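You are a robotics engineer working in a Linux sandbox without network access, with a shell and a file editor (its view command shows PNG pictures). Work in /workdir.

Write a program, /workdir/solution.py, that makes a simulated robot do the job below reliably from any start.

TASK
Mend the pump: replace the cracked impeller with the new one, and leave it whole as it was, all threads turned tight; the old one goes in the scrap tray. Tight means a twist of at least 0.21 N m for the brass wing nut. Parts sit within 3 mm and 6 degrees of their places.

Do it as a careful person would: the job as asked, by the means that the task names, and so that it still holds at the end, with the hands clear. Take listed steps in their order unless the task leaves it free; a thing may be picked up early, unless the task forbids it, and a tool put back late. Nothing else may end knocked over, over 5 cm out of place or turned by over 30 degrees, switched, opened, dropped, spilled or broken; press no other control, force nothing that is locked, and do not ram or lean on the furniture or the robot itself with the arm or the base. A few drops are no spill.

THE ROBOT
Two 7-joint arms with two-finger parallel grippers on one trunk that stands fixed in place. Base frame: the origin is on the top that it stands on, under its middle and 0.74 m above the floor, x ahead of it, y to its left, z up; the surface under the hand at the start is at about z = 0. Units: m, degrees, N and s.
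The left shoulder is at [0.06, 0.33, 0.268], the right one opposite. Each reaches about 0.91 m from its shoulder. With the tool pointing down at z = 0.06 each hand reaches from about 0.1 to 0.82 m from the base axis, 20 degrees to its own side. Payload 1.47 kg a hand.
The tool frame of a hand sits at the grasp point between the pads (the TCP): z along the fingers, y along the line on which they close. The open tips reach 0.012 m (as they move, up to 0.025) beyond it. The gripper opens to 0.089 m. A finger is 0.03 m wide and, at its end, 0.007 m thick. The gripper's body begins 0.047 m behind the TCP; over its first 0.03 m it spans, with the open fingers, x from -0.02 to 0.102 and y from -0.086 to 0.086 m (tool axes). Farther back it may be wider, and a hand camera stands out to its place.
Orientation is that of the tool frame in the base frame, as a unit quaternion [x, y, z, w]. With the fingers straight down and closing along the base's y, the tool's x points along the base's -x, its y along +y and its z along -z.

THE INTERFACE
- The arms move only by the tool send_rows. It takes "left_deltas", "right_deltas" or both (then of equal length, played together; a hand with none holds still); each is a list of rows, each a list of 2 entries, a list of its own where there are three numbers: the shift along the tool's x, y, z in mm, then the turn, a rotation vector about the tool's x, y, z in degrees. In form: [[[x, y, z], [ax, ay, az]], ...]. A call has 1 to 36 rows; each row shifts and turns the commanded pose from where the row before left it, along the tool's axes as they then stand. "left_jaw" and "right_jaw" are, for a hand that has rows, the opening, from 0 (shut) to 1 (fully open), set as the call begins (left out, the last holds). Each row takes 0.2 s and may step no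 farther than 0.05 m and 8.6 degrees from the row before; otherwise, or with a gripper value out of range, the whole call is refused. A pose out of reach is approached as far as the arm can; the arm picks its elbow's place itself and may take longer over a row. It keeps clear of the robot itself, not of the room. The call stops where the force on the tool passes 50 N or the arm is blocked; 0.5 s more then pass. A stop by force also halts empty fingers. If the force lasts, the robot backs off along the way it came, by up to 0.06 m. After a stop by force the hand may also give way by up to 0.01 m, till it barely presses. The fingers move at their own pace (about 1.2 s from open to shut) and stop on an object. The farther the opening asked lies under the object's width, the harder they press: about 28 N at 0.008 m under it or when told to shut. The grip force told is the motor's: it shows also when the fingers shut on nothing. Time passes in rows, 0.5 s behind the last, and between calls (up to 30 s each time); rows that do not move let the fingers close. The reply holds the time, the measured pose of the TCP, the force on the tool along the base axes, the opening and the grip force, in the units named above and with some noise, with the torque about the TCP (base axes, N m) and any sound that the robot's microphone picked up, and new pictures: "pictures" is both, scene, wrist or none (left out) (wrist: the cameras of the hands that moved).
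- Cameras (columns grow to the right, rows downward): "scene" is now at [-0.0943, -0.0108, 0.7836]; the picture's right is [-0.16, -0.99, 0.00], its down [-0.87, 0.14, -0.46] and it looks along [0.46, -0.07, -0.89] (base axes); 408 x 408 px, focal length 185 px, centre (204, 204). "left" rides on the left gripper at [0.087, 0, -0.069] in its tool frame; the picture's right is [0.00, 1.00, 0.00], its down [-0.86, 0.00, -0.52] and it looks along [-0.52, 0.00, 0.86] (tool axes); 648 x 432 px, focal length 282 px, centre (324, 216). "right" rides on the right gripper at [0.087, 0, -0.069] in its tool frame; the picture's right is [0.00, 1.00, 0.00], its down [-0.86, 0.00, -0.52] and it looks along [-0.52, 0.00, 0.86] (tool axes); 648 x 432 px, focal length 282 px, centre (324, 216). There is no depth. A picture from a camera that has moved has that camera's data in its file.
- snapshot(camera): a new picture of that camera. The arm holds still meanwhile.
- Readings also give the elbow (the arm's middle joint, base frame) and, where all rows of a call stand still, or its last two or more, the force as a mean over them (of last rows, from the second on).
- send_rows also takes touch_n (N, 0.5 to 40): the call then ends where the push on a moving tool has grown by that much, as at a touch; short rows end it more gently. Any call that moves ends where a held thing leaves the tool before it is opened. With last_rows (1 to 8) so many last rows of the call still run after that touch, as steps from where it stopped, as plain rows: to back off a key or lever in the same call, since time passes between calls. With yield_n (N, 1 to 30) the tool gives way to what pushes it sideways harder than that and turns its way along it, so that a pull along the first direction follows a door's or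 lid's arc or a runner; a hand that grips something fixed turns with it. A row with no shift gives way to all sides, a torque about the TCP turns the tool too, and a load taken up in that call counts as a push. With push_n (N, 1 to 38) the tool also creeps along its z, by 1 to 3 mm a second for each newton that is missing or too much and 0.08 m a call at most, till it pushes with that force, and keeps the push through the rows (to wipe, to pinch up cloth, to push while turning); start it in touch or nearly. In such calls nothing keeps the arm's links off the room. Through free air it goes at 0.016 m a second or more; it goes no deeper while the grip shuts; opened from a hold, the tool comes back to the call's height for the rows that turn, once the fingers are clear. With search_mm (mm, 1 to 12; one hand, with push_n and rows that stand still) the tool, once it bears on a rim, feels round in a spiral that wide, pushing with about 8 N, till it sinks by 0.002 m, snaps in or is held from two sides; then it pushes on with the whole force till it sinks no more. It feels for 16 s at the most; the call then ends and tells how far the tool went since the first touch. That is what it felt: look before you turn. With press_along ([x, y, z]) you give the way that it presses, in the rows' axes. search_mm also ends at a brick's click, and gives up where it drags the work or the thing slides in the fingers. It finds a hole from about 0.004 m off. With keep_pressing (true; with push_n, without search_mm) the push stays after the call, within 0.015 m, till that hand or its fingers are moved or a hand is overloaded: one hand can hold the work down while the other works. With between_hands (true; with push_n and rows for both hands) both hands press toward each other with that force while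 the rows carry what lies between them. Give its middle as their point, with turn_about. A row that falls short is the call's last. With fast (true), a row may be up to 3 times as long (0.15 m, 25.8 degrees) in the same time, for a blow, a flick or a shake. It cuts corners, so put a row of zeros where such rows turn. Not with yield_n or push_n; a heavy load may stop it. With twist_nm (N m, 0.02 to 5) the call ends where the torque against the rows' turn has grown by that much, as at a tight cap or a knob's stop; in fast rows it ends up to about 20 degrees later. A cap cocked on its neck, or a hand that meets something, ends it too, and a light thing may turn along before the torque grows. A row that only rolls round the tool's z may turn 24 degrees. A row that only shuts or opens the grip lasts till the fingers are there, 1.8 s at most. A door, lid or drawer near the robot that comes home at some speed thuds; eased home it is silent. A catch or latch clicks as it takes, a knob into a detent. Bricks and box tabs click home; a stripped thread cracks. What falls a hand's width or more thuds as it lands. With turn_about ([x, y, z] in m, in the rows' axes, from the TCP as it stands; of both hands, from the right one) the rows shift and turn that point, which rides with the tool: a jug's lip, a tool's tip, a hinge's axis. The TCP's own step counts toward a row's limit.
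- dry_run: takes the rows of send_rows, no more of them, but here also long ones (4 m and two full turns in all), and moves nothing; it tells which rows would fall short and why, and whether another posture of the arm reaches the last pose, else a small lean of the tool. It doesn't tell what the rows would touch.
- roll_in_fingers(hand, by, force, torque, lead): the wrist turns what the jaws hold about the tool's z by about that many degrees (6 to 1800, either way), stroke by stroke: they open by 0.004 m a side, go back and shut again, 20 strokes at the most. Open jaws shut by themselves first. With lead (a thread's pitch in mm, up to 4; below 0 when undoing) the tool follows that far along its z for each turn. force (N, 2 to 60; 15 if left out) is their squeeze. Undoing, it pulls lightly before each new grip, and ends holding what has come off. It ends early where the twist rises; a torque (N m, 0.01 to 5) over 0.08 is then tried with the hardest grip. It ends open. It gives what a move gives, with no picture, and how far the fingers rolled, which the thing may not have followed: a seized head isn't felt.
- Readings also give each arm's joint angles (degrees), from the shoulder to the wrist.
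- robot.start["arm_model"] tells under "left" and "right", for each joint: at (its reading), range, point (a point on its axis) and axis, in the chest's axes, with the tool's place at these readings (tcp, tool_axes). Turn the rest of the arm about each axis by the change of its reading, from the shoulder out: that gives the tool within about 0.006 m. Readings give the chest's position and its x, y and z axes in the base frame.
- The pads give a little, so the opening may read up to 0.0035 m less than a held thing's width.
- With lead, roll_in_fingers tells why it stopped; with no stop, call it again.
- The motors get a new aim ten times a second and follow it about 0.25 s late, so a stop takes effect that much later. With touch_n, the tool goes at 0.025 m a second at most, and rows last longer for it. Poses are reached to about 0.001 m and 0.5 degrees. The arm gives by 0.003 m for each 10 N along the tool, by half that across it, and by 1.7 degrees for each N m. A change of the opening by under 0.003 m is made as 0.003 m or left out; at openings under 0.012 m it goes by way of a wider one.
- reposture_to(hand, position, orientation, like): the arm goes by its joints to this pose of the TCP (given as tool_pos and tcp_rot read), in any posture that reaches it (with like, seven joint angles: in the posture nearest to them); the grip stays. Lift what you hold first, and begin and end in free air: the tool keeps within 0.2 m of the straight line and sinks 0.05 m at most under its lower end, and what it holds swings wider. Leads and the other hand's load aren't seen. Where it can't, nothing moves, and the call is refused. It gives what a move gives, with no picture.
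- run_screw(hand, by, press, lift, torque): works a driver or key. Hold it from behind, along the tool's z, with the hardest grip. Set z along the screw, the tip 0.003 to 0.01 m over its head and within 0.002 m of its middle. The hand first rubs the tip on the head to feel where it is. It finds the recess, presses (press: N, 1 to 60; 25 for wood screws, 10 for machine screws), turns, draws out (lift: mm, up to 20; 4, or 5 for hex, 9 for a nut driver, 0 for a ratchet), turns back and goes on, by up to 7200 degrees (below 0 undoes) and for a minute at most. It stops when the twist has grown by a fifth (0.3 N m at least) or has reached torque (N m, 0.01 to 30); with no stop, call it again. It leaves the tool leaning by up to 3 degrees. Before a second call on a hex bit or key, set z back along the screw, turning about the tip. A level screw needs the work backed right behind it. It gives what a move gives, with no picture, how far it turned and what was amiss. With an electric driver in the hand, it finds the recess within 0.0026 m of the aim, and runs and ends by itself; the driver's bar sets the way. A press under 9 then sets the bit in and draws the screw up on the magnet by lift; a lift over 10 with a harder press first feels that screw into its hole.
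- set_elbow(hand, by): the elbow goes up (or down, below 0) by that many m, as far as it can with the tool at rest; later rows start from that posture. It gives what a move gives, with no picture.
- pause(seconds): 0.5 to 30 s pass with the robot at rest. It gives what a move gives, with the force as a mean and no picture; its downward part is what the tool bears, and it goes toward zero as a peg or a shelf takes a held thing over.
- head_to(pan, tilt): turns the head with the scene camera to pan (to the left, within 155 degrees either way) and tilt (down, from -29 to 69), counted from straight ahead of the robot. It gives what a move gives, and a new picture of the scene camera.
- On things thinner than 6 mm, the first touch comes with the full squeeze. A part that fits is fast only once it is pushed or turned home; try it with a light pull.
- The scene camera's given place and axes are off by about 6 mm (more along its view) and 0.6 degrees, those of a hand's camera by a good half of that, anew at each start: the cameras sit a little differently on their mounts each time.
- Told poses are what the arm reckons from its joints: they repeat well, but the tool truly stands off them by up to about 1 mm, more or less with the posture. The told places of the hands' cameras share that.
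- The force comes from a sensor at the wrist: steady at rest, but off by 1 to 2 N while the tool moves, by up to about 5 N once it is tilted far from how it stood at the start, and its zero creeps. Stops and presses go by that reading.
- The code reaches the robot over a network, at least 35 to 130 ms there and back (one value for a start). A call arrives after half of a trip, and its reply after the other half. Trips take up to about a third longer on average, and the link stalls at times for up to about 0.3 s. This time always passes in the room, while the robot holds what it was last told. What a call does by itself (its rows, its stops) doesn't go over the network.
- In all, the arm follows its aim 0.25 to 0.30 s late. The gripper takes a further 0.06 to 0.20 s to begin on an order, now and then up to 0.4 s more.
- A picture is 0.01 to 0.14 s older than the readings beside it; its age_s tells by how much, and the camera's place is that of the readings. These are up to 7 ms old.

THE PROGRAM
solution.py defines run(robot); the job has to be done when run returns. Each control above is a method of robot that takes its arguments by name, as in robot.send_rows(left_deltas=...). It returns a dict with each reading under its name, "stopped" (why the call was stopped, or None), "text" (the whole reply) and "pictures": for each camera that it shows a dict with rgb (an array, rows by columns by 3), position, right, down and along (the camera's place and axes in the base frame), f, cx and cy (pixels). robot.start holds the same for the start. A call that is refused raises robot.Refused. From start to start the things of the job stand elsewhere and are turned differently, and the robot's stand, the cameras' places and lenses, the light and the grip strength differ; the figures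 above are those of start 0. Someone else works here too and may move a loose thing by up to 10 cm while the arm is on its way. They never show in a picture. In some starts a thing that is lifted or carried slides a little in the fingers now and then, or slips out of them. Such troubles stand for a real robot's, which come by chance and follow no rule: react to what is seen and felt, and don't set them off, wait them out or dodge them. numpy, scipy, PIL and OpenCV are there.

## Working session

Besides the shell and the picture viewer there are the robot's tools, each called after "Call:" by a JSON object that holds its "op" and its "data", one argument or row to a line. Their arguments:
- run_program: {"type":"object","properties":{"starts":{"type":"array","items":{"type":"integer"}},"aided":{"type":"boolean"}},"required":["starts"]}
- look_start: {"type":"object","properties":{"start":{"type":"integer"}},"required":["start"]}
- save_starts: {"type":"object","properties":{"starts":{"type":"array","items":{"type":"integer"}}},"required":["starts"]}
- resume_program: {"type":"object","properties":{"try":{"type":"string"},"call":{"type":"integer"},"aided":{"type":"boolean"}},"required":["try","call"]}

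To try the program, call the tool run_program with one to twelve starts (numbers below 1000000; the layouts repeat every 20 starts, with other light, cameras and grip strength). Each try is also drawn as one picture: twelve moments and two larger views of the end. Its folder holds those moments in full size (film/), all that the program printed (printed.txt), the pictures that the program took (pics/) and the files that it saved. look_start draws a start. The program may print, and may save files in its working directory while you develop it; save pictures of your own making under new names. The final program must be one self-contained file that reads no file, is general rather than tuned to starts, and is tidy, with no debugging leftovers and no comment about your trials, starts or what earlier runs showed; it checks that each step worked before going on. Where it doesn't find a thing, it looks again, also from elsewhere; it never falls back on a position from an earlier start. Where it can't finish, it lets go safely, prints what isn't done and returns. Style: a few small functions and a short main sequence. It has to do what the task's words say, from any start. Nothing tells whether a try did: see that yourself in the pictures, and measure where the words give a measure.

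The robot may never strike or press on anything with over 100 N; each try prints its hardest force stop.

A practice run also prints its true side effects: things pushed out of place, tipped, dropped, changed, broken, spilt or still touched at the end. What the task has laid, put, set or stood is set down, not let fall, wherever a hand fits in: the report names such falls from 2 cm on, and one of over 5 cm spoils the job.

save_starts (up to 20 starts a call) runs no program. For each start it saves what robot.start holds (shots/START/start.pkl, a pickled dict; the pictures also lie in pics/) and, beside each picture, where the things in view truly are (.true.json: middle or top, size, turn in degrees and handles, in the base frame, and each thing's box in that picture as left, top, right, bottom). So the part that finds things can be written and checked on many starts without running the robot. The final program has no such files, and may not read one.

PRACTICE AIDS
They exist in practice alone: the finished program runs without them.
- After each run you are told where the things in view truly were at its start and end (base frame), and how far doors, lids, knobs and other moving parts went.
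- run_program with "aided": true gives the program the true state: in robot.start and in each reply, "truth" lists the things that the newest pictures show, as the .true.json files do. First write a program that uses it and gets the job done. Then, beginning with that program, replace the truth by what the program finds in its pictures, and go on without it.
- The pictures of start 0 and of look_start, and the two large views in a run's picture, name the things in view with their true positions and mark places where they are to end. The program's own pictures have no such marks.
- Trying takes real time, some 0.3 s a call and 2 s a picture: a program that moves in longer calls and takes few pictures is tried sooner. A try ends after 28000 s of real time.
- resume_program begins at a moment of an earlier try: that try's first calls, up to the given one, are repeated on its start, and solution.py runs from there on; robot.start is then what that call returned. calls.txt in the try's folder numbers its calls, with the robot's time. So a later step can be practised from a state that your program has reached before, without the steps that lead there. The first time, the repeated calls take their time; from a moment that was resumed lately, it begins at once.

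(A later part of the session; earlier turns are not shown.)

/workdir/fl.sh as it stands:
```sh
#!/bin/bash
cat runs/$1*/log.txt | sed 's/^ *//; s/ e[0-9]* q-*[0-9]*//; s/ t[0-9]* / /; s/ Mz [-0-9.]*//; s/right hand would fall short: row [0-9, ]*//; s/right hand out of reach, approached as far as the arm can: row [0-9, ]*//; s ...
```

```bash
cd /workdir && ./fl.sh 029 | head -70
```

```text
> pick_up #0 . housing
LOOK v0002 new impeller [270, -177, 23] y-156 t0; pump housing [162, 185, 31] y-56 t160; nut [298, -52, 20] y-16 t0; nut [257
['HOUSING'] 24 (<168.8 177.2 59.8 y34.1 t159.8>, 0.76)
> look_at #2 . housing <168.8 177.2 59.8 y34.1 t159.8>
#4 move <155.5 176.3 177.1 y-17.2 t23.7> F -0.7 -0.6 0.7 w60.1 g0 (row 11: the arm would meet the other arm; short by 0.0 m a
#5 feel <156.2 178.3 118.9 y-57.3 t23.9> F -0.7 -0.5 0.2 w60.1 g0 (row 14: the arm would meet the other arm; short by 0.0 m a
['HOUSING'] 12 (<169.2 176.2 60.0 y34.3 t160.1>, 0.75)
> stand_up #6 . housing
#7 move <156.6 178.3 118.8 y-57.0 t24.0> F -0.5 -0.7 0.4 w60.1 g0 (row 1: the arm would meet the other arm; short by 0.029 m 
!! overview Trouble('a place is out of reach')
!! free_places Trouble('a place is out of reach')
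!! stand_up Trouble('a place is out of reach')
!! pick_up Trouble('a place is out of reach')
> free_hand #7 .
#8 jaws <156.6 178.2 118.8 y-57.0 t24.0> F -0.4 -0.6 0.5 w74.0 g0
#9 feel <156.6 178.3 118.8 y-57.0 t24.0> F -0.4 -0.6 0.5 w74.0 g0 (row 1: the arm would meet the other arm; short by 0.004 m 
> follow_pump #9 .
#10 move <156.6 178.3 118.8 y-57.0 t24.0> F -0.3 -0.7 0.4 w74.0 g0 (row 1: the arm would meet the other arm; short by 0.029 m
!! overview Trouble('a place is out of reach')
!! follow_pump Trouble('a place is out of reach')
> free_hand #10 .
#11 jaws <156.6 178.2 118.7 y-57.0 t24.0> F -0.4 -0.8 0.4 w88.0 g0
#12 feel <156.6 178.2 118.7 y-57.0 t24.0> F -0.4 -0.7 0.5 w88.0 g0 (row 1: the arm would meet the other arm; short by 0.004 m
> follow_pump #12 .
#13 move <156.6 178.2 118.7 y-57.0 t24.0> F -0.3 -0.7 0.5 w88.0 g0 (row 1: the arm would meet the other arm; short by 0.029 m
!! overview Trouble('a place is out of reach')
!! follow_pump Trouble('a place is out of reach')
> free_hand #13 .
#14 jaws <156.6 178.3 118.7 y-57.0 t24.0> F -0.4 -0.6 0.5 w88.0 g0
#15 feel <156.6 178.3 118.7 y-57.0 t24.0> F -0.3 -0.7 0.3 w88.0 g0 (row 1: the arm would meet the other arm; short by 0.005 m
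> follow_pump #15 .
#16 move <156.6 178.3 118.7 y-57.0 t24.0> F -0.4 -0.7 0.6 w88.0 g0 (row 1: the arm would meet the other arm; short by 0.029 m
!! overview Trouble('a place is out of reach')
!! follow_pump Trouble('a place is out of reach')
> free_hand #16 .
#17 jaws <156.6 178.3 118.7 y-57.0 t24.0> F -0.3 -0.7 0.6 w88.0 g0
#18 feel <156.6 178.2 118.7 y-57.0 t24.0> F -0.3 -0.6 0.6 w88.0 g0 (row 1: the arm would meet the other arm; short by 0.005 m
> follow_pump #18 .
#19 move <156.6 178.2 118.7 y-57.0 t24.0> F -0.4 -0.8 0.5 w88.0 g0 (row 1: the arm would meet the other arm; short by 0.029 m
!! overview Trouble('a place is out of reach')
!! follow_pump Trouble('a place is out of reach')
> free_hand #19 .
#20 jaws <156.6 178.2 118.7 y-57.0 t24.0> F -0.4 -0.8 0.6 w88.0 g0
#21 feel <156.6 178.2 118.7 y-57.0 t24.0> F -0.4 -0.6 0.5 w88.0 g0 (row 1: the arm would meet the other arm; short by 0.004 m
> follow_pump #21 .
#22 move <156.6 178.2 118.7 y-57.0 t24.0> F -0.4 -0.8 0.4 w88.0 g0 (row 1: the arm would meet the other arm; short by 0.029 m
!! overview Trouble('a place is out of reach')
!! follow_pump Trouble('a place is out of reach')
> free_hand #22 .
#23 jaws <156.6 178.2 118.7 y-57.0 t24.0> F -0.5 -0.7 0.2 w88.0 g0
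#24 feel <156.6 178.2 118.7 y-57.0 t24.0> F -0.4 -0.8 0.4 w88.0 g0 (row 1: the arm would meet the other arm; short by 0.004 m
> follow_pump #24 .
#25 move <156.6 178.3 118.7 y-57.0 t24.0> F -0.4 -0.6 0.5 w88.0 g0 (row 1: the arm would meet the other arm; short by 0.029 m
!! overview Trouble('a place is out of reach')
!! follow_pump Trouble('a place is out of reach')
```

```bash
cd /workdir && cat mk.sh && wc -l dev/*.py && ls runs | tail -15
```

```text
#!/bin/bash
cd /workdir; cat dev/a_geom.py dev/b_see.py dev/c_hand.py dev/d_pump.py dev/e_bench.py dev/f_job.py > dev/sol.py
if [ "$1" = final ]; then cp dev/sol.py solution.py; else cat dev/sol.py $1 dev/z_log.py > solution.py; fi
python3 -m py_compile solution.py
   167 dev/a_geom.py
   214 dev/b_see.py
   132 dev/c_hand.py
    59 dev/d_pump.py
    21 dev/e1.py
    23 dev/e2.py
    33 dev/e3.py
    27 dev/e4.py
    20 dev/e5.py
    28 dev/e6.py
   253 dev/e_bench.py
   186 dev/f_job.py
    46 dev/geo.py
    55 dev/geo2.py
    25 dev/kin.py
    60 dev/lib0.py
    27 dev/off.py
  1011 dev/sol.py
     8 dev/sub.py
     7 dev/t_scene.py
   105 dev/vis0.py
    21 dev/x1.py
    12 dev/x2.py
    36 dev/x3.py
    18 dev/x4.py
    17 dev/x5.py
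    16 dev/x6.py
    10 dev/x7.py
    80 dev/z_log.py
  2717 total
024_start76
024_start77
024_start78
025_start73
026_start76
027_start79
027_start80
027_start81
027_start82
027_start83
027_start84
027_start85
027_start86
028_start74
029_start74
```

```bash
cd /workdir && cat dev/a_geom.py dev/b_see.py dev/c_hand.py
```

```text
"""Replace the pump's cracked impeller. The right hand looks and works; the left one holds the pump down.

Lengths are in mm and angles in degrees. A pose is a 4 x 4 matrix; a thing's own
frame has its origin in the middle of its foot and z along its axis.
"""
from contextlib import contextmanager, suppress
from dataclasses import dataclass
from itertools import product

import cv2
import numpy as np
from numpy.linalg import inv, norm
from scipy.optimize import least_squares
from scipy.spatial import ConvexHull
from scipy.spatial.transform import Rotation


class Trouble(Exception):
    """A step did not work."""


def require(condition, complaint):
    if not condition:
        raise Trouble(complaint)


# ---------------------------------------------------------------- poses and shapes

def pose(at=(0, 0, 0), yaw=0.0, turn=(0, 0, 0)):
    matrix = np.eye(4)
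    matrix[:3, :3] = cv2.Rodrigues(np.radians([0.0, 0.0, yaw]))[0] @ cv2.Rodrigues(np.radians(turn))[0]
    matrix[:3, 3] = at
    return matrix


DOWN = pose(turn=(0, 180, 0))


def nudge(step):
    """The pose of a step given as three shifts and a rotation vector."""
    return pose(step[:3], turn=step[3:6])


def raised(place, by):
    return pose((0, 0, by)) @ place


def apply(place, points):
    return np.asarray(points) @ place[:3, :3].T + place[:3, 3]


def yaw_of(place):
    """The heading, counted within the span through which the wrist can turn."""
    return (np.degrees(np.arctan2(-place[0, 1], place[1, 1])) + 270) % 360 - 270


def tilt_of(place):
    return np.degrees(np.arccos(np.clip(place[2, 2], -1, 1)))


def apart(one, other):
    """The level distance between two poses."""
    return norm((one - other)[:2, 3])


def drum(*rings, y=0.0):
    """The corners of a round piece with the given (radius, height) rings."""
    angles = np.radians(np.arange(0, 360, 15))
    return np.array([(r * np.cos(a), y + r * np.sin(a), z) for r, z in rings for a in angles])


def block(xs, ys, zs):
    return np.array([(x, y, z) for x in xs for y in ys for z in zs], float)


class Shape:
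    """A rigid thing made of convex pieces, with sample points along its edges."""

    def __init__(self, *pieces):
        self.pieces, self.planes, samples = pieces, [], []
        for piece in pieces:
            hull = ConvexHull(piece)
            normals = hull.equations[:, :3]
            self.planes.append(np.unique(hull.equations.round(5), axis=0))
            for (face, corner), other in np.ndenumerate(hull.neighbors):
                if face < other and normals[face] @ normals[other] < 0.999:
                    a, b = piece[np.delete(hull.simplices[face], corner)]
                    count = int(np.clip(norm(b - a) / 1.5, 1, 30))
                    samples += [(a + (b - a) * (n + 0.5) / count, (b - a) / norm(b - a),
                                 normals[face], normals[other]) for n in range(count)]
        self.points, self.ways, *self.normals = np.array(samples).transpose(1, 0, 2)
        self.middle = self.points.mean(0)

    def hides(self, points, eye):
        hidden = np.zeros(len(points), bool)
        for planes in self.planes:
            slope = (eye - points) @ planes[:, :3].T + 1e-9
            crossing = -(points @ planes[:, :3].T + planes[:, 3] + 0.02) / slope
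            hidden |= np.where(slope < 0, crossing, 0).max(1) < np.where(slope > 0, crossing, 1).min(1)
        return hidden

    def edges(self, eye):
        """Points and directions of the outlines and creases that show from the eye."""
        one, other = (((eye - self.points) * n).sum(1) > 0 for n in self.normals)
        shown = (one != other) | (one & ((self.normals[0] * self.normals[1]).sum(1) < 0.8))
        shown[shown] = ~self.hides(self.points[shown], eye)
        return self.points[shown], self.ways[shown]


# ---------------------------------------------------------------- the pump and its parts

BOARD = 9.0                 # thickness of the work board
PLATE = 66.0                # the motor's plate over its foot; the pump's frame lies on this plate
STUDS = (-47.0, 47.0)       # along the pump's y
PITCH = 1.0
TIGHT = 0.38                # N m, safely over the 0.21 that is asked for
TRAY_FLOOR = 4.0

WING = ((7, 2.5), (12, 5.5), (16, 13), (15.4, 20.6), (11, 20.6), (7, 12))
NUT = Shape(drum((8.5, 0), (8.5, 11.8)), drum((3.4, -0.05), (3.4, 11.85)),
            *[np.array([(side * r, y, z) for r, z in WING for y in (-1.8, 1.8)]) for side in (-1, 1)])
IMPELLER = Shape(drum((20, 0), (20, 3.2)), drum((7.5, 1), (7.5, 28)), drum((3.2, -0.05), (3.2, 28.05)),
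                 block((-19.4, 19.4), (-1.2, 1.2), (1, 14.5)), block((-1.2, 1.2), (-19.4, 19.4), (1, 14.5)))
CAP = Shape(drum((21, 43.9), (21, 45)), block((-18.6, 18.6), (-5.9, 5.9), (44, 61.3)))
HOUSING = Shape(*CAP.pieces, drum((29, 0), (29, 41), (26, 44)), block((-3, 3), (-40, 40), (0, 43.9)),
                drum((10, -50), (10, 50))[:, [2, 0, 1]] + (0, 0, 20),
                *[drum((9, 0), (9, 44), y=y) for y in STUDS],
                *[drum((3.8, -0.05), (3.8, 44.05), y=y) for y in STUDS])
FOOT = Shape(block((-50, 50), (-75, 75), (-PLATE, 20 - PLATE)))
MOTOR = Shape(*FOOT.pieces, drum((34, -7.8), (34, 0)), block((-10.5, 10.5), (-56, 56), (-7.7, -0.1)),
              *[drum((3, -1), (3, 56), y=y) for y in STUDS])
PUMP = Shape(*MOTOR.pieces, *HOUSING.pieces)


@dataclass(eq=False)
class Part:
    name: str
    shape: Shape
    colour: str
    seat: np.ndarray            # its pose in the pump's frame
    entry: float                # this far over the seat it meets the end of its stud or shaft
    period: int                 # it is as good as it was after this turn
    grip_period: int            # it can be gripped the same way after this turn
    grip_height: float          # of the TCP over its foot
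    rests: tuple                # the (tilt, roll) at which it can lie when it has tipped over
    rods: tuple                 # where it is then gripped: poses with z along something round
    lean: float = 34            # how far the hand can then lean with its camera clear of the board
    loose: bool = False         # whether it is known to be off the pump
    place: np.ndarray = None    # where it was last


def wing_nut(y):
    return Part("wing nut", NUT, "brass", pose((0, y, 44)), entry=13, period=180, grip_period=180, grip_height=28.5,
                rests=((90, 66), (90, 90), (90, 114), (127, 90), (57, 0)), rods=(pose((0, 0, 15)),))


def impeller(name, colour, loose):
    return Part(name, IMPELLER, colour, pose((0, 0, 3)), entry=23, period=90, grip_period=15, grip_height=41.5,
                rests=((117, 20), (117, 45), (117, 70), (180, 0)), rods=(pose((0, 0, 1.6)),), loose=loose)


def housing():
    ears = tuple(pose((0, y, 22)) for y in STUDS)
    spouts = tuple(pose((x, 0, 20), turn=(0, 90, 0)) for x in (-46, 46))
    return Part("housing", HOUSING, "white blue", pose(), entry=57, period=360, grip_period=180, grip_height=72.5,
                rests=((92, 45), (92, -45), (129, 31), (129, -31), (135, 0), (161, 90), (180, 0)),
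                rods=ears + spouts, lean=50)

# ---------------------------------------------------------------- seeing

COLOURS = {  # hue, its tolerance, least and most saturation, least value
    "green": (116, 38, 0.09, 0.75, 0.08), "blue": (213, 22, 0.36, 1, 0.1), "red": (358, 14, 0.35, 1, 0.12),
    "brass": (46, 12, 0.66, 1, 0.1), "brown": (30, 12, 0.35, 0.9, 0.08), "white": (0, 180, 0, 0.23, 0.3)}
GOOD_FIT = 0.4                          # the least share of a shape's edges that have to agree with a picture
LOOSE_FIT = 0.48                        # the same for a loose part, which may be anywhere
LEVEL = (5, 5, 0.01, 0.01, 0.01, 10)    # how a thing that rests on a level top can be off: shifts and turns
ASKEW = (5, 5, 0.3, 3, 3, 10)           # the same for one that has fallen
LEVELS = (0, BOARD, BOARD + 20)         # what falls lands on the table, the board or the pump's foot
CELL = 4                                # of a grid on the board's level, in the pump's frame
GRID = np.moveaxis(np.mgrid[-240:176:CELL, -400:400:CELL, -PLATE:1 - PLATE][..., 0], 0, -1)


def finger_shape(width):
    return Shape(*[block((-17, 17), (side * (width / 2 - 0.7), side * (width / 2 + thick)), (-55, end))
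                   for side in (-1, 1) for thick, end in ((9, 26), (16, 6), (40, -15))])


def balanced(rgb):
    """The picture, smoothed and rid of its colour cast by the green of the board."""
    smooth = cv2.GaussianBlur(rgb / 255, (0, 0), 0.8)
    red, green, blue = cv2.split(smooth)
    board = smooth[(green > 0.98 * red) & (green > 1.08 * blue) & (green > 0.15)]
    cast = np.median(board, axis=0) / (0.85, 1, 0.8) if len(board) > 3000 else np.ones(3)
    return smooth * np.clip(cast[1] / cast, 0.8, 1.25).astype(np.float32)


def grain(tone):
    """For each pixel the direction across the edge there, as a vector of twice its angle."""
    dx, dy = cv2.Sobel(tone, -1, 1, 0), cv2.Sobel(tone, -1, 0, 1)
    doubled = np.dstack([(dx * dx - dy * dy).sum(2), 2 * (dx * dy).sum(2)])
    return cv2.GaussianBlur(doubled / (norm(doubled, axis=2, keepdims=True) + 20), (0, 0), 0.8)


class View:
    """A picture with its camera's pose and the things known to stand in the way."""

    def __init__(self, picture, mount=np.eye(4), screens=()):
        self.rgb = picture["rgb"].astype(np.float32)
        self.tone = cv2.GaussianBlur(np.sqrt(self.rgb + 8), (0, 0), 0.7)
        self.colours, self.grain = balanced(self.rgb), grain(self.tone)
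        self.focal, self.centre = picture["f"], np.array([picture["cx"], picture["cy"]]) - 0.5
        told = pose(np.array(picture["position"]) * 1000)
        told[:3, :3] = np.c_[picture["right"], picture["down"], picture["along"]]
        self.camera, self.screens = told @ mount, list(screens)

    def pixels(self, place, points):
        local = apply(inv(self.camera) @ place, points)
        return self.focal * local[..., :2] / np.maximum(local[..., 2:], 1) + self.centre

    def on_level(self, pixels, height):
        """Where the rays through the pixels meet a level plane."""
        flat = (np.atleast_2d(pixels) - self.centre) / self.focal
        rays = np.c_[flat, np.ones(len(flat))] @ self.camera[:3, :3].T
        return self.camera[:3, 3] + rays * (height - self.camera[2, 3]) / np.minimum(rays[:, 2:], -0.01)

    def mask(self, colours):
        """The pixels that have any of the named colours."""
        h, s, v = cv2.split(cv2.cvtColor(self.colours, cv2.COLOR_RGB2HSV))
        greenish, mask = self.colours @ (-1, 2, -1) > 0.065 * self.colours.sum(2), np.zeros(h.shape, np.uint8)
        for colour in colours.split():
            hue, tolerance, least, most, dim = COLOURS[colour]
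            like = (abs((h - hue + 180) % 360 - 180) <= tolerance) & (s >= least) & (s <= most) & (v > dim)
            mask |= like & ~greenish if colour == "white" else like
        return mask

    def from_above(self, colour, place):
        """How much of the colour shows at each point of the grid, laid at that pose."""
        return cv2.remap(cv2.blur(self.mask(colour).astype(np.float32), (5, 5)),
                         self.pixels(place, GRID).astype(np.float32), None, cv2.INTER_LINEAR)

    def blobs(self, colour, height, least, most):
        """(middle, outline) of each patch of the colour whose length at that height lies in the range."""
        mask = cv2.morphologyEx(self.mask(colour), cv2.MORPH_CLOSE, np.ones((5, 5), np.uint8))
        found = []
        for contour in sorted(cv2.findContours(mask, cv2.RETR_EXTERNAL, cv2.CHAIN_APPROX_SIMPLE)[0],
                              key=cv2.contourArea, reverse=True):
            outline = cv2.convexHull(contour)[:, 0]
            middle, sides, _ = cv2.minAreaRect(self.on_level(outline, height)[:, :2].astype(np.float32))
            if least <= max(sides) <= most and min(sides) > 0.25 * max(sides):
                found.append((np.array(middle), outline))
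        return found

    def shows(self, place, points, border=1):
        shown = (abs(self.pixels(place, points) - self.centre) < self.centre - border).all(1)
        for screen, at in self.screens:
            shown &= ~screen.hides(apply(inv(at) @ place, points), (inv(at) @ self.camera)[:3, 3])
        return shown

    def trust(self, part, place):
        """1 if most of a part at that pose shows, and some of it in its colour; else less."""
        points = 0.8 * part.shape.points + 0.2 * part.shape.middle
        columns, rows = self.pixels(place, points[self.shows(place, points)]).round().astype(int).T
        return min(1, 1.5 * len(rows) / len(points), 10 * self.mask(part.colour)[rows, columns].sum() / len(points))

    def outline(self, shape, place, border):
        """The shape's edge points that show, their pixels, and the directions across the edges there."""
        points, ways = shape.edges((inv(place) @ self.camera)[:3, 3])
        shown = self.shows(place, points, border)
        points, ways = points[shown], ways[shown]
        spots = self.pixels(place, points)
        across = (self.pixels(place, points + 0.1 * ways) - spots)[:, ::-1] * (-1, 1)
        return points, spots, across / (norm(across, axis=1, keepdims=True) + 1e-9)

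    def match(self, shape, place, reach):
        """For each edge point that shows: the nearest strong edge of the picture, its normal and strength."""
        points, spots, across = self.outline(shape, place, reach)
        if len(points) < 20:
            return shape.points[:1], np.zeros((1, 2)), np.zeros((1, 2)), np.zeros(1)
        steps = np.arange(-reach - 0.5, reach + 0.6, 0.25)
        probes = (spots[:, None] + steps[:, None] * across[:, None]).astype(np.float32)
        lines = cv2.remap(self.tone, probes, None, cv2.INTER_CUBIC)
        slope = norm(lines[:, 4:] - lines[:, :-4], axis=2)
        peaks, steps = slope[:, 1:-1] * (slope[:, 1:-1] >= np.maximum(slope[:, :-2], slope[:, 2:])), steps[3:-3]
        best = (np.sqrt(peaks) * np.exp(-(steps / reach) ** 2)).argmax(1)
        strength = np.clip(peaks[np.arange(len(best)), best] / 0.7 - 0.3, 0, 1)
        return points, spots + steps[best, None] * across, across, strength


def fit_edges(views, shape, placing, spread, reaches):
    """Find the numbers q that lay the shape, at placing(view, q), onto the pictures' edges.

    Gives q, whose likely size is spread, and the share of the edges that then agree."""
    q, stiffness = np.zeros(len(spread)), np.array(spread, float) ** -2
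    for reach in reaches:
        matches = [view.match(shape, placing(view, q), reach) for view in views]

        def misses(trial):
            return np.concatenate([((view.pixels(placing(view, trial), points) - spots) * across).sum(1)
                                   for view, (points, spots, across, _) in zip(views, matches)])

        strength, miss, step = np.concatenate([m[3] for m in matches]), misses(q), 0 * q
        slopes = np.array([(misses(q + 0.01 * unit) - miss) / 0.01 for unit in np.eye(len(q))])
        for _ in range(6):
            weighted = slopes * strength / (1 + (4 * (miss + step @ slopes) / reach) ** 2)
            step = -np.linalg.solve(weighted @ slopes.T + np.diag(stiffness), weighted @ miss + stiffness * q)
        q = q + step
    return q, np.mean(strength * np.exp(-misses(q) ** 2))


def best(fits):
    return max(fits, key=lambda fit: fit[1])


def leading(fits, count, least=-np.inf):
    """The poses of the best few of the (pose, score) pairs."""
    return [place for place, score in sorted(fits, key=lambda fit: -fit[1])[:count] if score > least]


def locate(view, shape, guesses, spread=LEVEL, axes=np.eye(4)):
    """The best-fitting pose near any of the guesses, and its score. spread counts along the given axes."""
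    def refined(guess, reaches):
        frame = axes.copy()
        frame[:3, 3] = apply(guess, shape.middle)
        local = inv(frame) @ guess
        q, score = fit_edges([view], shape, lambda _, q: frame @ nudge(q) @ local, spread, reaches)
        return frame @ nudge(q) @ local, score

    return best(refined(place, (3, 2, 2)) for place in leading((refined(guess, (6, 4, 3)) for guess in guesses), 4))


def bounds(pixels):
    return np.array([pixels.min(0), pixels.max(0)])


def slid(view, shape, place, pixel):
    """The pose slid sideways till the shape's middle shows at the pixel."""
    middle = apply(place, shape.middle)
    return pose(view.on_level(pixel, middle[2])[0] - middle) @ place


def onto_edges(view, shape, place, reach=24):
    """Slide a pose by up to so many pixels to where the picture's edges run most like the shape's; with a score."""
    _, spots, across = view.outline(shape, place, reach + 1)
    shifts = np.mgrid[-reach:reach + 1:2, -reach:reach + 1:2].reshape(2, -1).T
    columns, rows = (spots[::2, None] + shifts).round().astype(int).T
    x, y = across[::2].T
    scores = (view.grain[rows, columns] * np.c_[x * x - y * y, 2 * x * y]).sum((1, 2)) / np.sqrt(len(x) + 1)
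    return slid(view, shape, place, view.pixels(place, shape.middle) + shifts[scores.argmax()]), scores.max()


def search(view, part, guesses, spread):
    """The best-fitting pose of a loose part, from rough guesses, and its score."""
    place, score = locate(view, part.shape, leading((onto_edges(view, part.shape, at) for at in guesses), 24), spread)
    return place, score * view.trust(part, place)


def spins(place, period):
    """The pose turned in steps to either side, by a quarter turn at most."""
    return [place @ pose(yaw=yaw) for yaw in range(-90, 90, 15) if -period <= 2 * yaw < period]


def as_guessed(view, part, guess):
    return search(view, part, spins(guess, part.period), LEVEL if tilt_of(guess) < 0.5 else ASKEW)


def as_fallen(view, part, guess):
    """Try every way in which the part can have come to rest where the guess shows."""
    turns = [pose(yaw=yaw, turn=(0, tilt, 0)) @ pose(yaw=roll)
             for (tilt, roll), yaw in product(part.rests, range(0, 360, 15))] + spins(pose(), part.period)
    places = [raised(turn, level - apply(turn, part.shape.points)[:, 2].min()) for turn in turns for level in LEVELS]
    pixel = view.pixels(guess, part.shape.middle)
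    return search(view, part, [slid(view, part.shape, place, pixel) for place in places], ASKEW)


def recognise(view, part, guess):
    """The pose of a loose part that shows at about the guess, and its score."""
    place, score = as_guessed(view, part, guess)
    if score > LOOSE_FIT + 0.1:
        return place, score
    other, rival = as_fallen(view, part, guess)
    return (other, rival) if rival > score + 0.07 else (place, score)


# ---------------------------------------------------------------- moving

STILL = [[0, 0, 0], [0, 0, 0]]
WIDE = 89.0                 # the jaws' full opening
TIPS = 25.0                 # the nearly shut fingertips reach this far beyond the TCP
CLEAR = 152.0               # whatever is higher than this passes over the pump


def rows_between(start, goal, step):
    """Rows that shift and lean the tool from one pose to the other and then roll it."""
    roll = yaw_of(start) - yaw_of(goal)
    roll *= abs(roll) > 4
    change = inv(start) @ goal @ pose(yaw=-roll)
    shift, turn = change[:3, 3], Rotation.from_matrix(change[:3, :3]).as_rotvec(degrees=True)
    count = int(max(min(norm(shift) / step, 20), norm(shift) / 48, norm(turn) / 8)) + 1
    rows = [[(shift / count @ pose(turn=turn * n / count)[:3, :3]).tolist(), (turn / count).tolist()]
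            for n in range(count)]
    return rows + screw_rows(roll, pitch=0)


def screw_rows(angle, pitch=PITCH):
    count = int(np.ceil(abs(angle) / 22.6))
    return [[[0, 0, pitch * angle / 360 / count], [0, 0, angle / count]] for _ in range(count)]


def forward(by):
    return [[[0, 0, by], [0, 0, 0]]]


class Hand:
    """One arm, with its latest readings and what it holds."""

    def __init__(self, robot, side):
        self.robot, self.side = robot, side
        self.mount, self.zero, self.strain = np.eye(4), np.zeros(6), np.zeros(3)
        self.held, self.grasp = None, None
        self.read(robot.start)

    def read(self, reply):
        self.tool = pose(np.array(reply[f"{self.side}_tool_pos"]) * 1000)
        self.tool[:3, :3] = Rotation.from_quat(reply[f"{self.side}_tcp_rot"]).as_matrix()
        self.load = np.r_[reply[f"{self.side}_wrist_force"], reply[f"{self.side}_moment"]] - self.zero
        self.width = reply[f"{self.side}_width"] * 1000
        return reply["stopped"]

    def tare(self):
        self.zero, self.load, self.strain = self.zero + self.load, np.zeros(6), np.zeros(3)

    def send(self, rows, opening=None, **options):
        if opening is not None:
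            options[f"{self.side}_jaw"], self.held = min(opening / WIDE, 1.0), None
        stopped, part = self.read(self.robot.send_rows(**{f"{self.side}_deltas": rows}, **options)), self.held
        if part and self.width < 2:
            self.held, part.place = None, pose((*self.tool[:2, 3], BOARD), yaw_of(self.tool @ self.grasp))
            raise Trouble(f"the {part.name} slipped out of the fingers")
        return stopped

    def jaws(self, opening):
        self.send([STILL], opening)

    def move(self, goal, opening=None):
        stopped = self.send(rows_between(self.tool, goal, 30) + [STILL], opening)
        require(not stopped and norm((self.tool - goal)[:3, 3]) < 15, stopped or "a place is out of reach")

    def feel(self, goal, force):
        """Go slowly toward the goal. True if something stops the tool on the way."""
        return bool(self.send(rows_between(self.tool, goal, min(force, 5)) + [STILL], touch_n=force))

    def travel(self, goal, opening=None):
        """Go up, over everything on the board, and warily down to the goal."""
        load = apply(self.grasp, self.held.shape.points) if self.held else np.zeros((1, 3))
        hanging = max(TIPS, -(load @ self.tool[2, :3]).min(), -(load @ goal[2, :3]).min())
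        far = apart(self.tool, goal) > 12 or abs(yaw_of(self.tool) - yaw_of(goal)) > 25
        height = CLEAR + hanging if far else self.tool[2, 3]
        if self.tool[2, 3] < height - 3:
            self.move(raised(self.tool, height - self.tool[2, 3]))
        over = max(height - goal[2, 3], 0)
        self.move(raised(goal, over), opening)
        require(over < 3 or not self.feel(goal, 8), "something is in the hand's way")
        require(norm((self.tool - goal)[:3, 3]) < 15, "a place is out of reach")

    def reaches(self, goal):
        reply = self.robot.dry_run(**{f"{self.side}_deltas": rows_between(self.tool, goal, 48)})
        return "every row is in reach" in reply["text"]

    def reposture(self, goal, joints):
        """Go to the goal with the arm's joints near the given angles."""
        self.move(raised(self.tool, goal[2, 3] - self.tool[2, 3]))
        self.read(self.robot.reposture_to(hand=self.side, position=(goal[:3, 3] / 1000).tolist(), like=joints,
                                          orientation=Rotation.from_matrix(goal[:3, :3]).as_quat().tolist()))

    def shift(self, by):
        """Shift the aim along the base's axes and rest long enough for a steady force."""
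        aim = self.tool[:3, 3] + self.strain + by
        stopped = self.send([[(np.array(by) @ self.tool[:3, :3]).tolist(), [0, 0, 0]], STILL, STILL])
        self.strain = np.zeros(3) if stopped else aim - self.tool[:3, 3]
        return stopped

    def settle(self, goal):
        """Work off what the arm is left off its goal, and count forces from there."""
        for _ in range(4):
            if norm((goal - self.tool)[:3, 3] * (1, 1, 0.4)) > 0.55:
                self.shift(0.6 * (goal - self.tool)[:3, 3])
        self.tare()

    def press(self, height, limit):
        """Push or pull the TCP to a height. False if the force reaches the limit first.

        The hand gives way sideways, but little in a push, which would cock the part."""
        way, start = np.sign(height - self.tool[2, 3]), self.tool
        for _ in range(60):
            left, spare = way * (height - self.tool[2, 3]), limit + way * self.load[2]
            aside = np.clip(0.12 * self.load[:2] + 0.4 * (way < 0) * (start - self.tool)[:2, 3], -0.8, 0.8)
            if left < 0.3 or spare < 0 or self.shift((*aside, way * np.clip(min(left, 0.3 * spare), 0.7, 2.5))):
                break
        return way * (height - self.tool[2, 3]) < 0.3

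    def ease(self):
        """Take back what the arm has given under a push or pull."""
        if norm(self.load[:3]) > 4:
            self.shift(np.clip(-self.strain, -28, 28))

    def release(self):
        self.ease()
        self.jaws(self.width + 14)
        self.feel(self.tool @ pose((0, 0, -35)), 10)

    def look(self):
        picture = self.robot.snapshot(camera=self.side)["pictures"][self.side]
        return View(picture, self.mount, [(finger_shape(self.width), self.tool)])
```

```bash
cd /workdir && cat dev/d_pump.py
```

```text
# ---------------------------------------------------------------- finding the pump

def spot_cap(view):
    """Where the pump's blue cap shows in front of the green board, or None."""
    for _, board in view.blobs("green", BOARD, 250, 900)[:1]:
        for middle, outline in view.blobs("blue", BOARD + PLATE + 52, 15, 75):
            if norm(middle) < 700 and cv2.pointPolygonTest(board, outline.mean(0).tolist(), True) > -2:
                return middle
    return None


def find_pump(hand):
    """Look at the pump from several sides: this gives its pose and how the camera sits on the hand."""
    for y in (0, 150, -150):
        hand.travel(pose((280, y, 330)) @ DOWN, WIDE)
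        spot = spot_cap(hand.look())
        if spot is not None:
            break
    require(spot is not None, "the pump is not to be seen")
    views, outlines = [], []
    for aside, height, yaw in ((0, 270, 0), (-60, 190, 0), (60, 190, 0), (0, 190, -90), (-50, 190, -180),
                               (50, 250, -135)):
        hand.travel(pose((spot[0], spot[1] + aside, height), yaw) @ DOWN, WIDE)
        views.append(hand.look())
        blobs = views[-1].blobs("blue", BOARD + PLATE + 52, 30, 75)
        outlines += [(views[-1], outline) for middle, outline in blobs if norm(middle - spot) < 70][:1]
    require(len(outlines) > 1, "the pump's cap is not to be seen")
    return calibrate(views, outlines, pose((*spot, BOARD + PLATE)))


def calibrate(views, outlines, guess):
    """Fit the camera's mount (six numbers) and the pump's pose (three) to the cap's outlines, then to all edges."""
    spread = np.array([4, 4, 4, 0.5, 0.5, 0.5, 20, 20, 10])

    def pump_at(q):
        return guess @ pose((q[6], q[7], 0), q[8])

    def placing(view, q):
        return view.camera @ inv(view.camera @ nudge(q)) @ pump_at(q)

    def from_outlines(yaw):
        start = np.r_[np.zeros(8), yaw]

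        def misses(q):
            edges = [bounds(view.pixels(placing(view, q), CAP.points)) - bounds(seen) for view, seen in outlines]
            return np.r_[np.ravel(edges), 2 * (q - start) / np.r_[spread[:8], 0.1]]

        return least_squares(misses, start, loss="soft_l1")

    def from_edges(start):
        q, score = fit_edges(views, PUMP, lambda view, q: placing(view, start + q), spread, (8, 6, 4, 3, 2, 2))
        return start + q, score

    rough = sorted((from_outlines(yaw) for yaw in range(-90, 90, 10)), key=lambda fit: fit.cost)
    q, score = best(from_edges(fit.x) for fit in rough[:4])
    require(score > GOOD_FIT, "the pump does not look as it should")
    return pump_at(q), nudge(q)
```

```bash
cd /workdir && cat dev/e_bench.py
```

```text
# ---------------------------------------------------------------- finding and handling parts

SHOULDER = np.array([60.0, -330.0])     # the right one
BEHIND = np.array([(176 + 0.3 * z, y, z - BOARD - PLATE)      # the leaning leaflet, in the pump's frame
                   for y in range(-320, 321, 20) for z in range(0, 280, 20)])
OVERVIEWS = ((-80, 0), (60, 0), (-220, 0), (-40, -180))       # where along the board, and with which heading
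HAND_BOXES = (((70, 0, -100), (33, 15, 52)), ((0, 0, -135), (40, 54, 75)),      # middles and half sizes
              ((0, 0, -55), (18, 72, 30)), ((0, 0, 0), (16, 32, 25)))


class Bench:
    """The board with the pump on it, as the working hand finds it."""

    def __init__(self, robot):
        self.hand, self.helper = Hand(robot, "right"), Hand(robot, "left")
        self.pump, self.heading = None, 0

    def room(self, tool):
        """How far the hand stays from the pump, from what stands behind the board and from the robot."""
        points = apply(inv(tool) @ self.pump, np.vstack([PUMP.points[::8], BEHIND]))
        gaps = [norm(np.maximum(abs(points - middle) - half, 0), axis=1).min() for middle, half in HAND_BOXES]
        wrist, camera = apply(tool, [(0, 0, -247), (87, 0, -69)])[:, :2]
        other = SHOULDER * (1, -1)
        return min(*gaps, (norm(wrist - SHOULDER) - 160) / 4, norm(wrist - other) - 180, norm(camera - other) - 150)

    def overview(self, aside=-80, yaw=0):
        self.hand.travel(pose(self.pump[:3, 3] + (-60, aside, 200), yaw) @ DOWN, None if self.hand.held else WIDE)
        return self.hand.look()

    def overviews(self):
        return (self.overview(*where) for where in OVERVIEWS)

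    def free_places(self, *parts, room=12):
        """A bare spot of the board for each part, with room for the hand and off the way of the helping hand."""
        bare, places = self.overview().from_above("green", self.pump).round().astype(np.uint8), []
        reach = norm(apply(self.pump, GRID)[..., :2] - SHOULDER, axis=2)
        for part in parts:
            footprint = np.zeros((31, 31), np.uint8)
            footprint[tuple((15 + part.shape.points[:, :2] / CELL).round().astype(int).T)] = 1
            margin = cv2.erode(cv2.distanceTransform(bare, cv2.DIST_L2, 5) * CELL, footprint)
            in_the_way = (abs(GRID[..., 0]) < 50) & (GRID[..., 1] > 0) & (part.shape is HOUSING)
            usable = (margin >= 8) & (reach > 240) & (reach < 660) & ~in_the_way
            merit = np.minimum(margin, 28) - 0.05 * norm(GRID[..., :2], axis=2)
            tools = [pose((0, 0, part.grip_height), yaw) @ DOWN for yaw in (0, -15)]
            spot = next((spot for spot in GRID[usable][np.argsort(-merit[usable])]
                         if all(self.room(self.pump @ pose(spot) @ tool) > room for tool in tools)), None)
            require(spot is not None, f"there is no room for the {part.name}")
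            bare[norm(GRID - spot, axis=2) < abs(part.shape.points[:, :2]).max()] = 0
            places.append(self.pump @ pose(spot))
        return places

    def find_tray(self):
        for view in self.overviews():
            for middle, _ in view.blobs("red", BOARD + 18, 85, 130):
                return pose((*middle, BOARD + TRAY_FLOOR))
        raise Trouble("the scrap tray is not to be seen")

    def see_pump(self, view, guesses, spread=(1, 1, 0.01, 0.01, 0.01, 0.05)):
        """Bring the pose of the pump, whole or opened, up to date. False if it does not show."""
        place, score = best(locate(view, shape, guesses, spread) for shape in (PUMP, MOTOR))
        if score > GOOD_FIT:
            self.pump = place
        return score > GOOD_FIT

    def follow_pump(self):
        """Find the pump anew by its wooden foot."""
        for view in self.overviews():
            guesses = [slid(view, FOOT, place, bounds(outline).mean(0)) for place in spins(self.pump, 180)
                       for middle, outline in view.blobs("brown", BOARD + 20, 120, 200)
                       if norm(middle - self.pump[:2, 3]) < 150]
            if self.see_pump(view, [self.pump] + guesses, LEVEL):
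                return
        raise Trouble("the pump is not to be seen")

    def on_pump(self, part):
        """Look whether the part sits on its stud or shaft, at any height, and note its pose."""
        for yaw in () if part.loose else (0, -170):
            self.hand.travel(raised(self.seat(part), part.grip_height + part.entry + 22) @ pose(yaw=yaw) @ DOWN, 60)
            view = self.hand.look()
            require(self.see_pump(view, [self.pump]), "the pump is not where it was")
            guesses = [place for height in np.arange(0, part.entry, 4)
                       for place in spins(raised(self.seat(part), height), part.period)]
            place, score = locate(view, part.shape, guesses, (0.1, 0.1, 3, 0.01, 0.01, 10))
            if score * view.trust(part, place) > 0.3:
                part.place = place
                return True
        return False

    def seat(self, part):
        return self.pump @ part.seat

    def seated(self, part):
        return self.on_pump(part) and (part.place - self.seat(part))[2, 3] < 1.8

    def handiest(self, tools, mind_room=True, lean=0):
        """The pose in reach that has most room and is nearest to the wanted heading and lean."""
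        def merit(tool):
            room = min(self.room(tool), 12) if mind_room else 12
            awkward = abs(yaw_of(tool) - mind_room * self.heading) / 50 + abs(tilt_of(tool @ DOWN) - lean) / 3
            return room - 20 * (room < 1) - awkward

        tools = [tool for tool in tools if -255 < yaw_of(tool) < 15 and tilt_of(tool @ DOWN) < 55]
        tool = next(filter(self.hand.reaches, sorted(tools, key=merit, reverse=True)[:12]), None)
        require(tool is not None, "a place is out of reach")
        return tool

    def grip_pose(self, part, place):
        tips = raised(place, part.grip_height - TIPS)
        return self.handiest([tips @ pose((0, 0, lean / 4), yaw, (0, lean, 0)) @ raised(DOWN, TIPS)
                              for yaw in range(0, 360, part.grip_period) for lean in (0, 12, 24)], place[2, 3] < PLATE)

    def patches(self, view, part):
        """Upright poses for the part wherever a patch of its colour and size shows round the pump."""
        middle, size = part.shape.middle, part.shape.points[:, :2].std() / CELL
        cover = view.from_above(part.colour, self.pump @ pose(middle))
        patch = cv2.GaussianBlur(cover, (0, 0), size) - cv2.GaussianBlur(cover, (0, 0), 2 * size)
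        peaks = (patch > 0.05) & (patch == cv2.dilate(patch, np.ones((9, 9)))) & (GRID[..., 0] < 150)
        off_board = cv2.GaussianBlur(view.from_above("green red", self.pump), (0, 0), 3 * size) < 0.3
        spots = (GRID - off_board[..., None] * (0, 0, BOARD))[peaks][np.argsort((patch * (off_board - 2))[peaks])]
        hidden = PUMP.hides(spots + middle, (inv(self.pump) @ view.camera)[:3, 3])
        return [self.pump @ pose(spot) for spot in spots[~hidden][:8]]

    def guesses(self, part):
        """Where to look for a loose part: where it was left, then wherever something like it shows."""
        if part.place is not None and part.place[2, 3] < PLATE:
            yield pose(part.place[:3, 3], yaw_of(part.place))
        for view in self.overviews():
            for fit in (as_guessed, as_fallen):
                yield from leading((fit(view, part, spot) for spot in self.patches(view, part)), 2, GOOD_FIT)

    def look_at(self, part, guess):
        """Take a picture from over a part, as low as is safe."""
        points = apply(guess, part.shape.points)
        tool = self.grip_pose(part, pose((*points.mean(0)[:2], BOARD), yaw_of(guess)))
        tool = raised(tool, max(110, points[:, 2].max() + 40) - tool[2, 3])
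        tool = tool if self.room(tool) > 3 else raised(tool, 60)
        require(self.room(tool) > 0, "there is no room to look")
        self.hand.travel(tool, 60)
        return self.hand.look()

    def find(self, part):
        """Find a loose part, upright or fallen, and measure its pose from close by."""
        for guess in self.guesses(part):
            with suppress(Trouble):
                place, score = recognise(self.look_at(part, guess), part, guess)
                if score > LOOSE_FIT:
                    part.place, part.loose = place, True
                    return
        raise Trouble(f"the {part.name} is not to be seen")

    def grip(self, part, tool=None):
        hand, tool = self.hand, self.grip_pose(part, part.place) if tool is None else tool
        points = apply(inv(tool) @ part.place, part.shape.points)
        width = np.ptp(points[(abs(points) < (15, 25, TIPS)).all(1), 1])
        hand.travel(tool @ pose((0, 0, -25)), width + 14)
        require(not hand.feel(tool, 8), "something is in the hand's way")
        hand.settle(tool)
        hand.jaws(0)
        require(abs(hand.width - width) < 4, f"the fingers missed the {part.name}")
        hand.held, hand.grasp = part, inv(hand.tool) @ part.place

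    def grip_tipped(self, part):
        """Grip a tipped part by its highest rod, with the hand leaning toward its top."""
        rod = max((part.place @ rod for rod in part.rods), key=lambda rod: rod[2, 3])
        rod[2, 3] = max(rod[2, 3], apply(part.place, part.shape.points)[:, 2].min() + 8.5)
        x, y = part.place[:2, 2] + 0.003 * (rod - part.place)[:2, 3]
        tools = []
        for lean, flip in product((0, part.lean / 2, part.lean), (0, 180)):
            slant = pose(rod[:3, 3], np.degrees(np.arctan2(y, x)), (0, lean, 0))
            roll = np.degrees(np.arctan2(*(inv(slant) @ rod)[1::-1, 2]))
            tools.append(slant @ pose((0 if part.shape is HOUSING else -11, 0, TIPS - 6), roll + flip) @ DOWN)
        self.grip(part, self.handiest(tools, lean=part.lean))

    def stand_up(self, part):
        """Turn a tipped part as far upright as the hand can lean, set it on its toe and let it settle."""
        hand, (spot,) = self.hand, self.free_places(part, room=35)
        self.grip_tipped(part)
        tilt = max(tilt_of(part.place) - tilt_of(hand.tool @ DOWN) - part.lean, 22)
        axis = np.cross(part.place[2, :3], (0, 0, 1))
        tipped = pose(turn=tilt * axis / norm(axis))
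        toe = part.shape.points[apply(tipped, part.shape.points)[:, 2].argmin()]
        tool = pose((*toe[:2], 0)) @ tipped @ pose(-toe) @ inv(hand.grasp)
        tool = self.handiest([spot @ pose(yaw=yaw) @ tool for yaw in range(0, 360, 90)])
        hand.travel(raised(tool, 20))
        require(hand.feel(raised(tool, -12), 3), f"nothing bears the {part.name}")
        hand.release()
        part.place = spot

    def pick_up(self, part):
        for _ in range(4):
            self.find(part)
            if tilt_of(part.place) < 30:
                return self.grip(part)
            self.stand_up(part)
        raise Trouble(f"the {part.name} lies on its side")

    def see_grasp(self, view):
        """Measure how the part sits in the fingers now. False if it has slid in them."""
        hand, shape = self.hand, self.hand.held.shape
        expected = spins(hand.tool @ hand.grasp, 45)
        place, _ = locate(view, shape, [raised(guess, -by) for guess in expected for by in (0, 3, 6, 9)],
                          (0.03, 0.3, 3, 0.01, 0.01, 10), hand.tool)
        steady = abs((place - expected[0])[2, 3]) < 2
        if steady:
            place, score = locate(view, shape, expected, (2, 0.3, 0.01, 0.01, 0.2, 10), hand.tool)
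            steady = score > GOOD_FIT and apart(place, expected[0]) < 2.5
        hand.grasp = inv(hand.tool) @ place
        view.screens.append((shape, place))
        return steady

    def tool_for(self, place):
        """The handiest of the tool's poses that stand the held part on a place."""
        tools = [place @ pose(yaw=yaw) @ inv(self.hand.grasp) for yaw in range(0, 360, self.hand.held.period)]
        return min(tools, key=lambda tool: abs(yaw_of(tool) + 35))

    def set_down(self, place, leeway=7):
        hand, part = self.hand, self.hand.held
        hand.travel(raised(self.tool_for(place), 35))
        self.see_grasp(hand.look())
        require(hand.feel(raised(self.tool_for(place), -14), 3), f"nothing bears the {part.name}")
        require((hand.tool @ hand.grasp - place)[2, 3] < leeway, f"something lies under the {part.name}")
        hand.release()
        part.place, part.loose = place, True

    def slip_on(self, part, force):
        """Fetch a loose part and slip it over the end of its stud or shaft."""
        hand = self.hand
        self.pick_up(part)
        part.loose = False
        for aside in ((0, 0), (1, 0), (-1, 0), (0, 1), (0, -1), (2, 0), (-2, 0)):
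            hand.travel(raised(self.tool_for(self.seat(part)), part.entry + 10))
            view = hand.look()
            require(self.see_grasp(view), f"the {part.name} has shifted in the fingers")
            require(self.see_pump(view, [self.pump]), "the pump is not where it was")
            home = self.tool_for(self.seat(part)) @ pose((*aside, 0))
            if not hand.feel(raised(home, part.entry + 2), 4):
                hand.settle(raised(home, part.entry + 2))
                if hand.press(home[2, 3] + part.entry - 4, force):
                    return
                hand.ease()
        raise Trouble(f"the {part.name} does not go on")

    def free_hand(self):
        """End with the working hand empty and clear: what it holds is set down, or left where it sticks."""
        hand, part = self.hand, self.hand.held
        hand.ease()
        if part and part.place[2, 3] < PLATE and apart(hand.tool @ hand.grasp, part.place) < 10:
            hand.feel(part.place @ inv(hand.grasp), 3)
        elif part and not hand.feel(raised(hand.tool, part.entry + 10), 6):
            return self.set_down(*self.free_places(part), leeway=35)
        hand.release()
```

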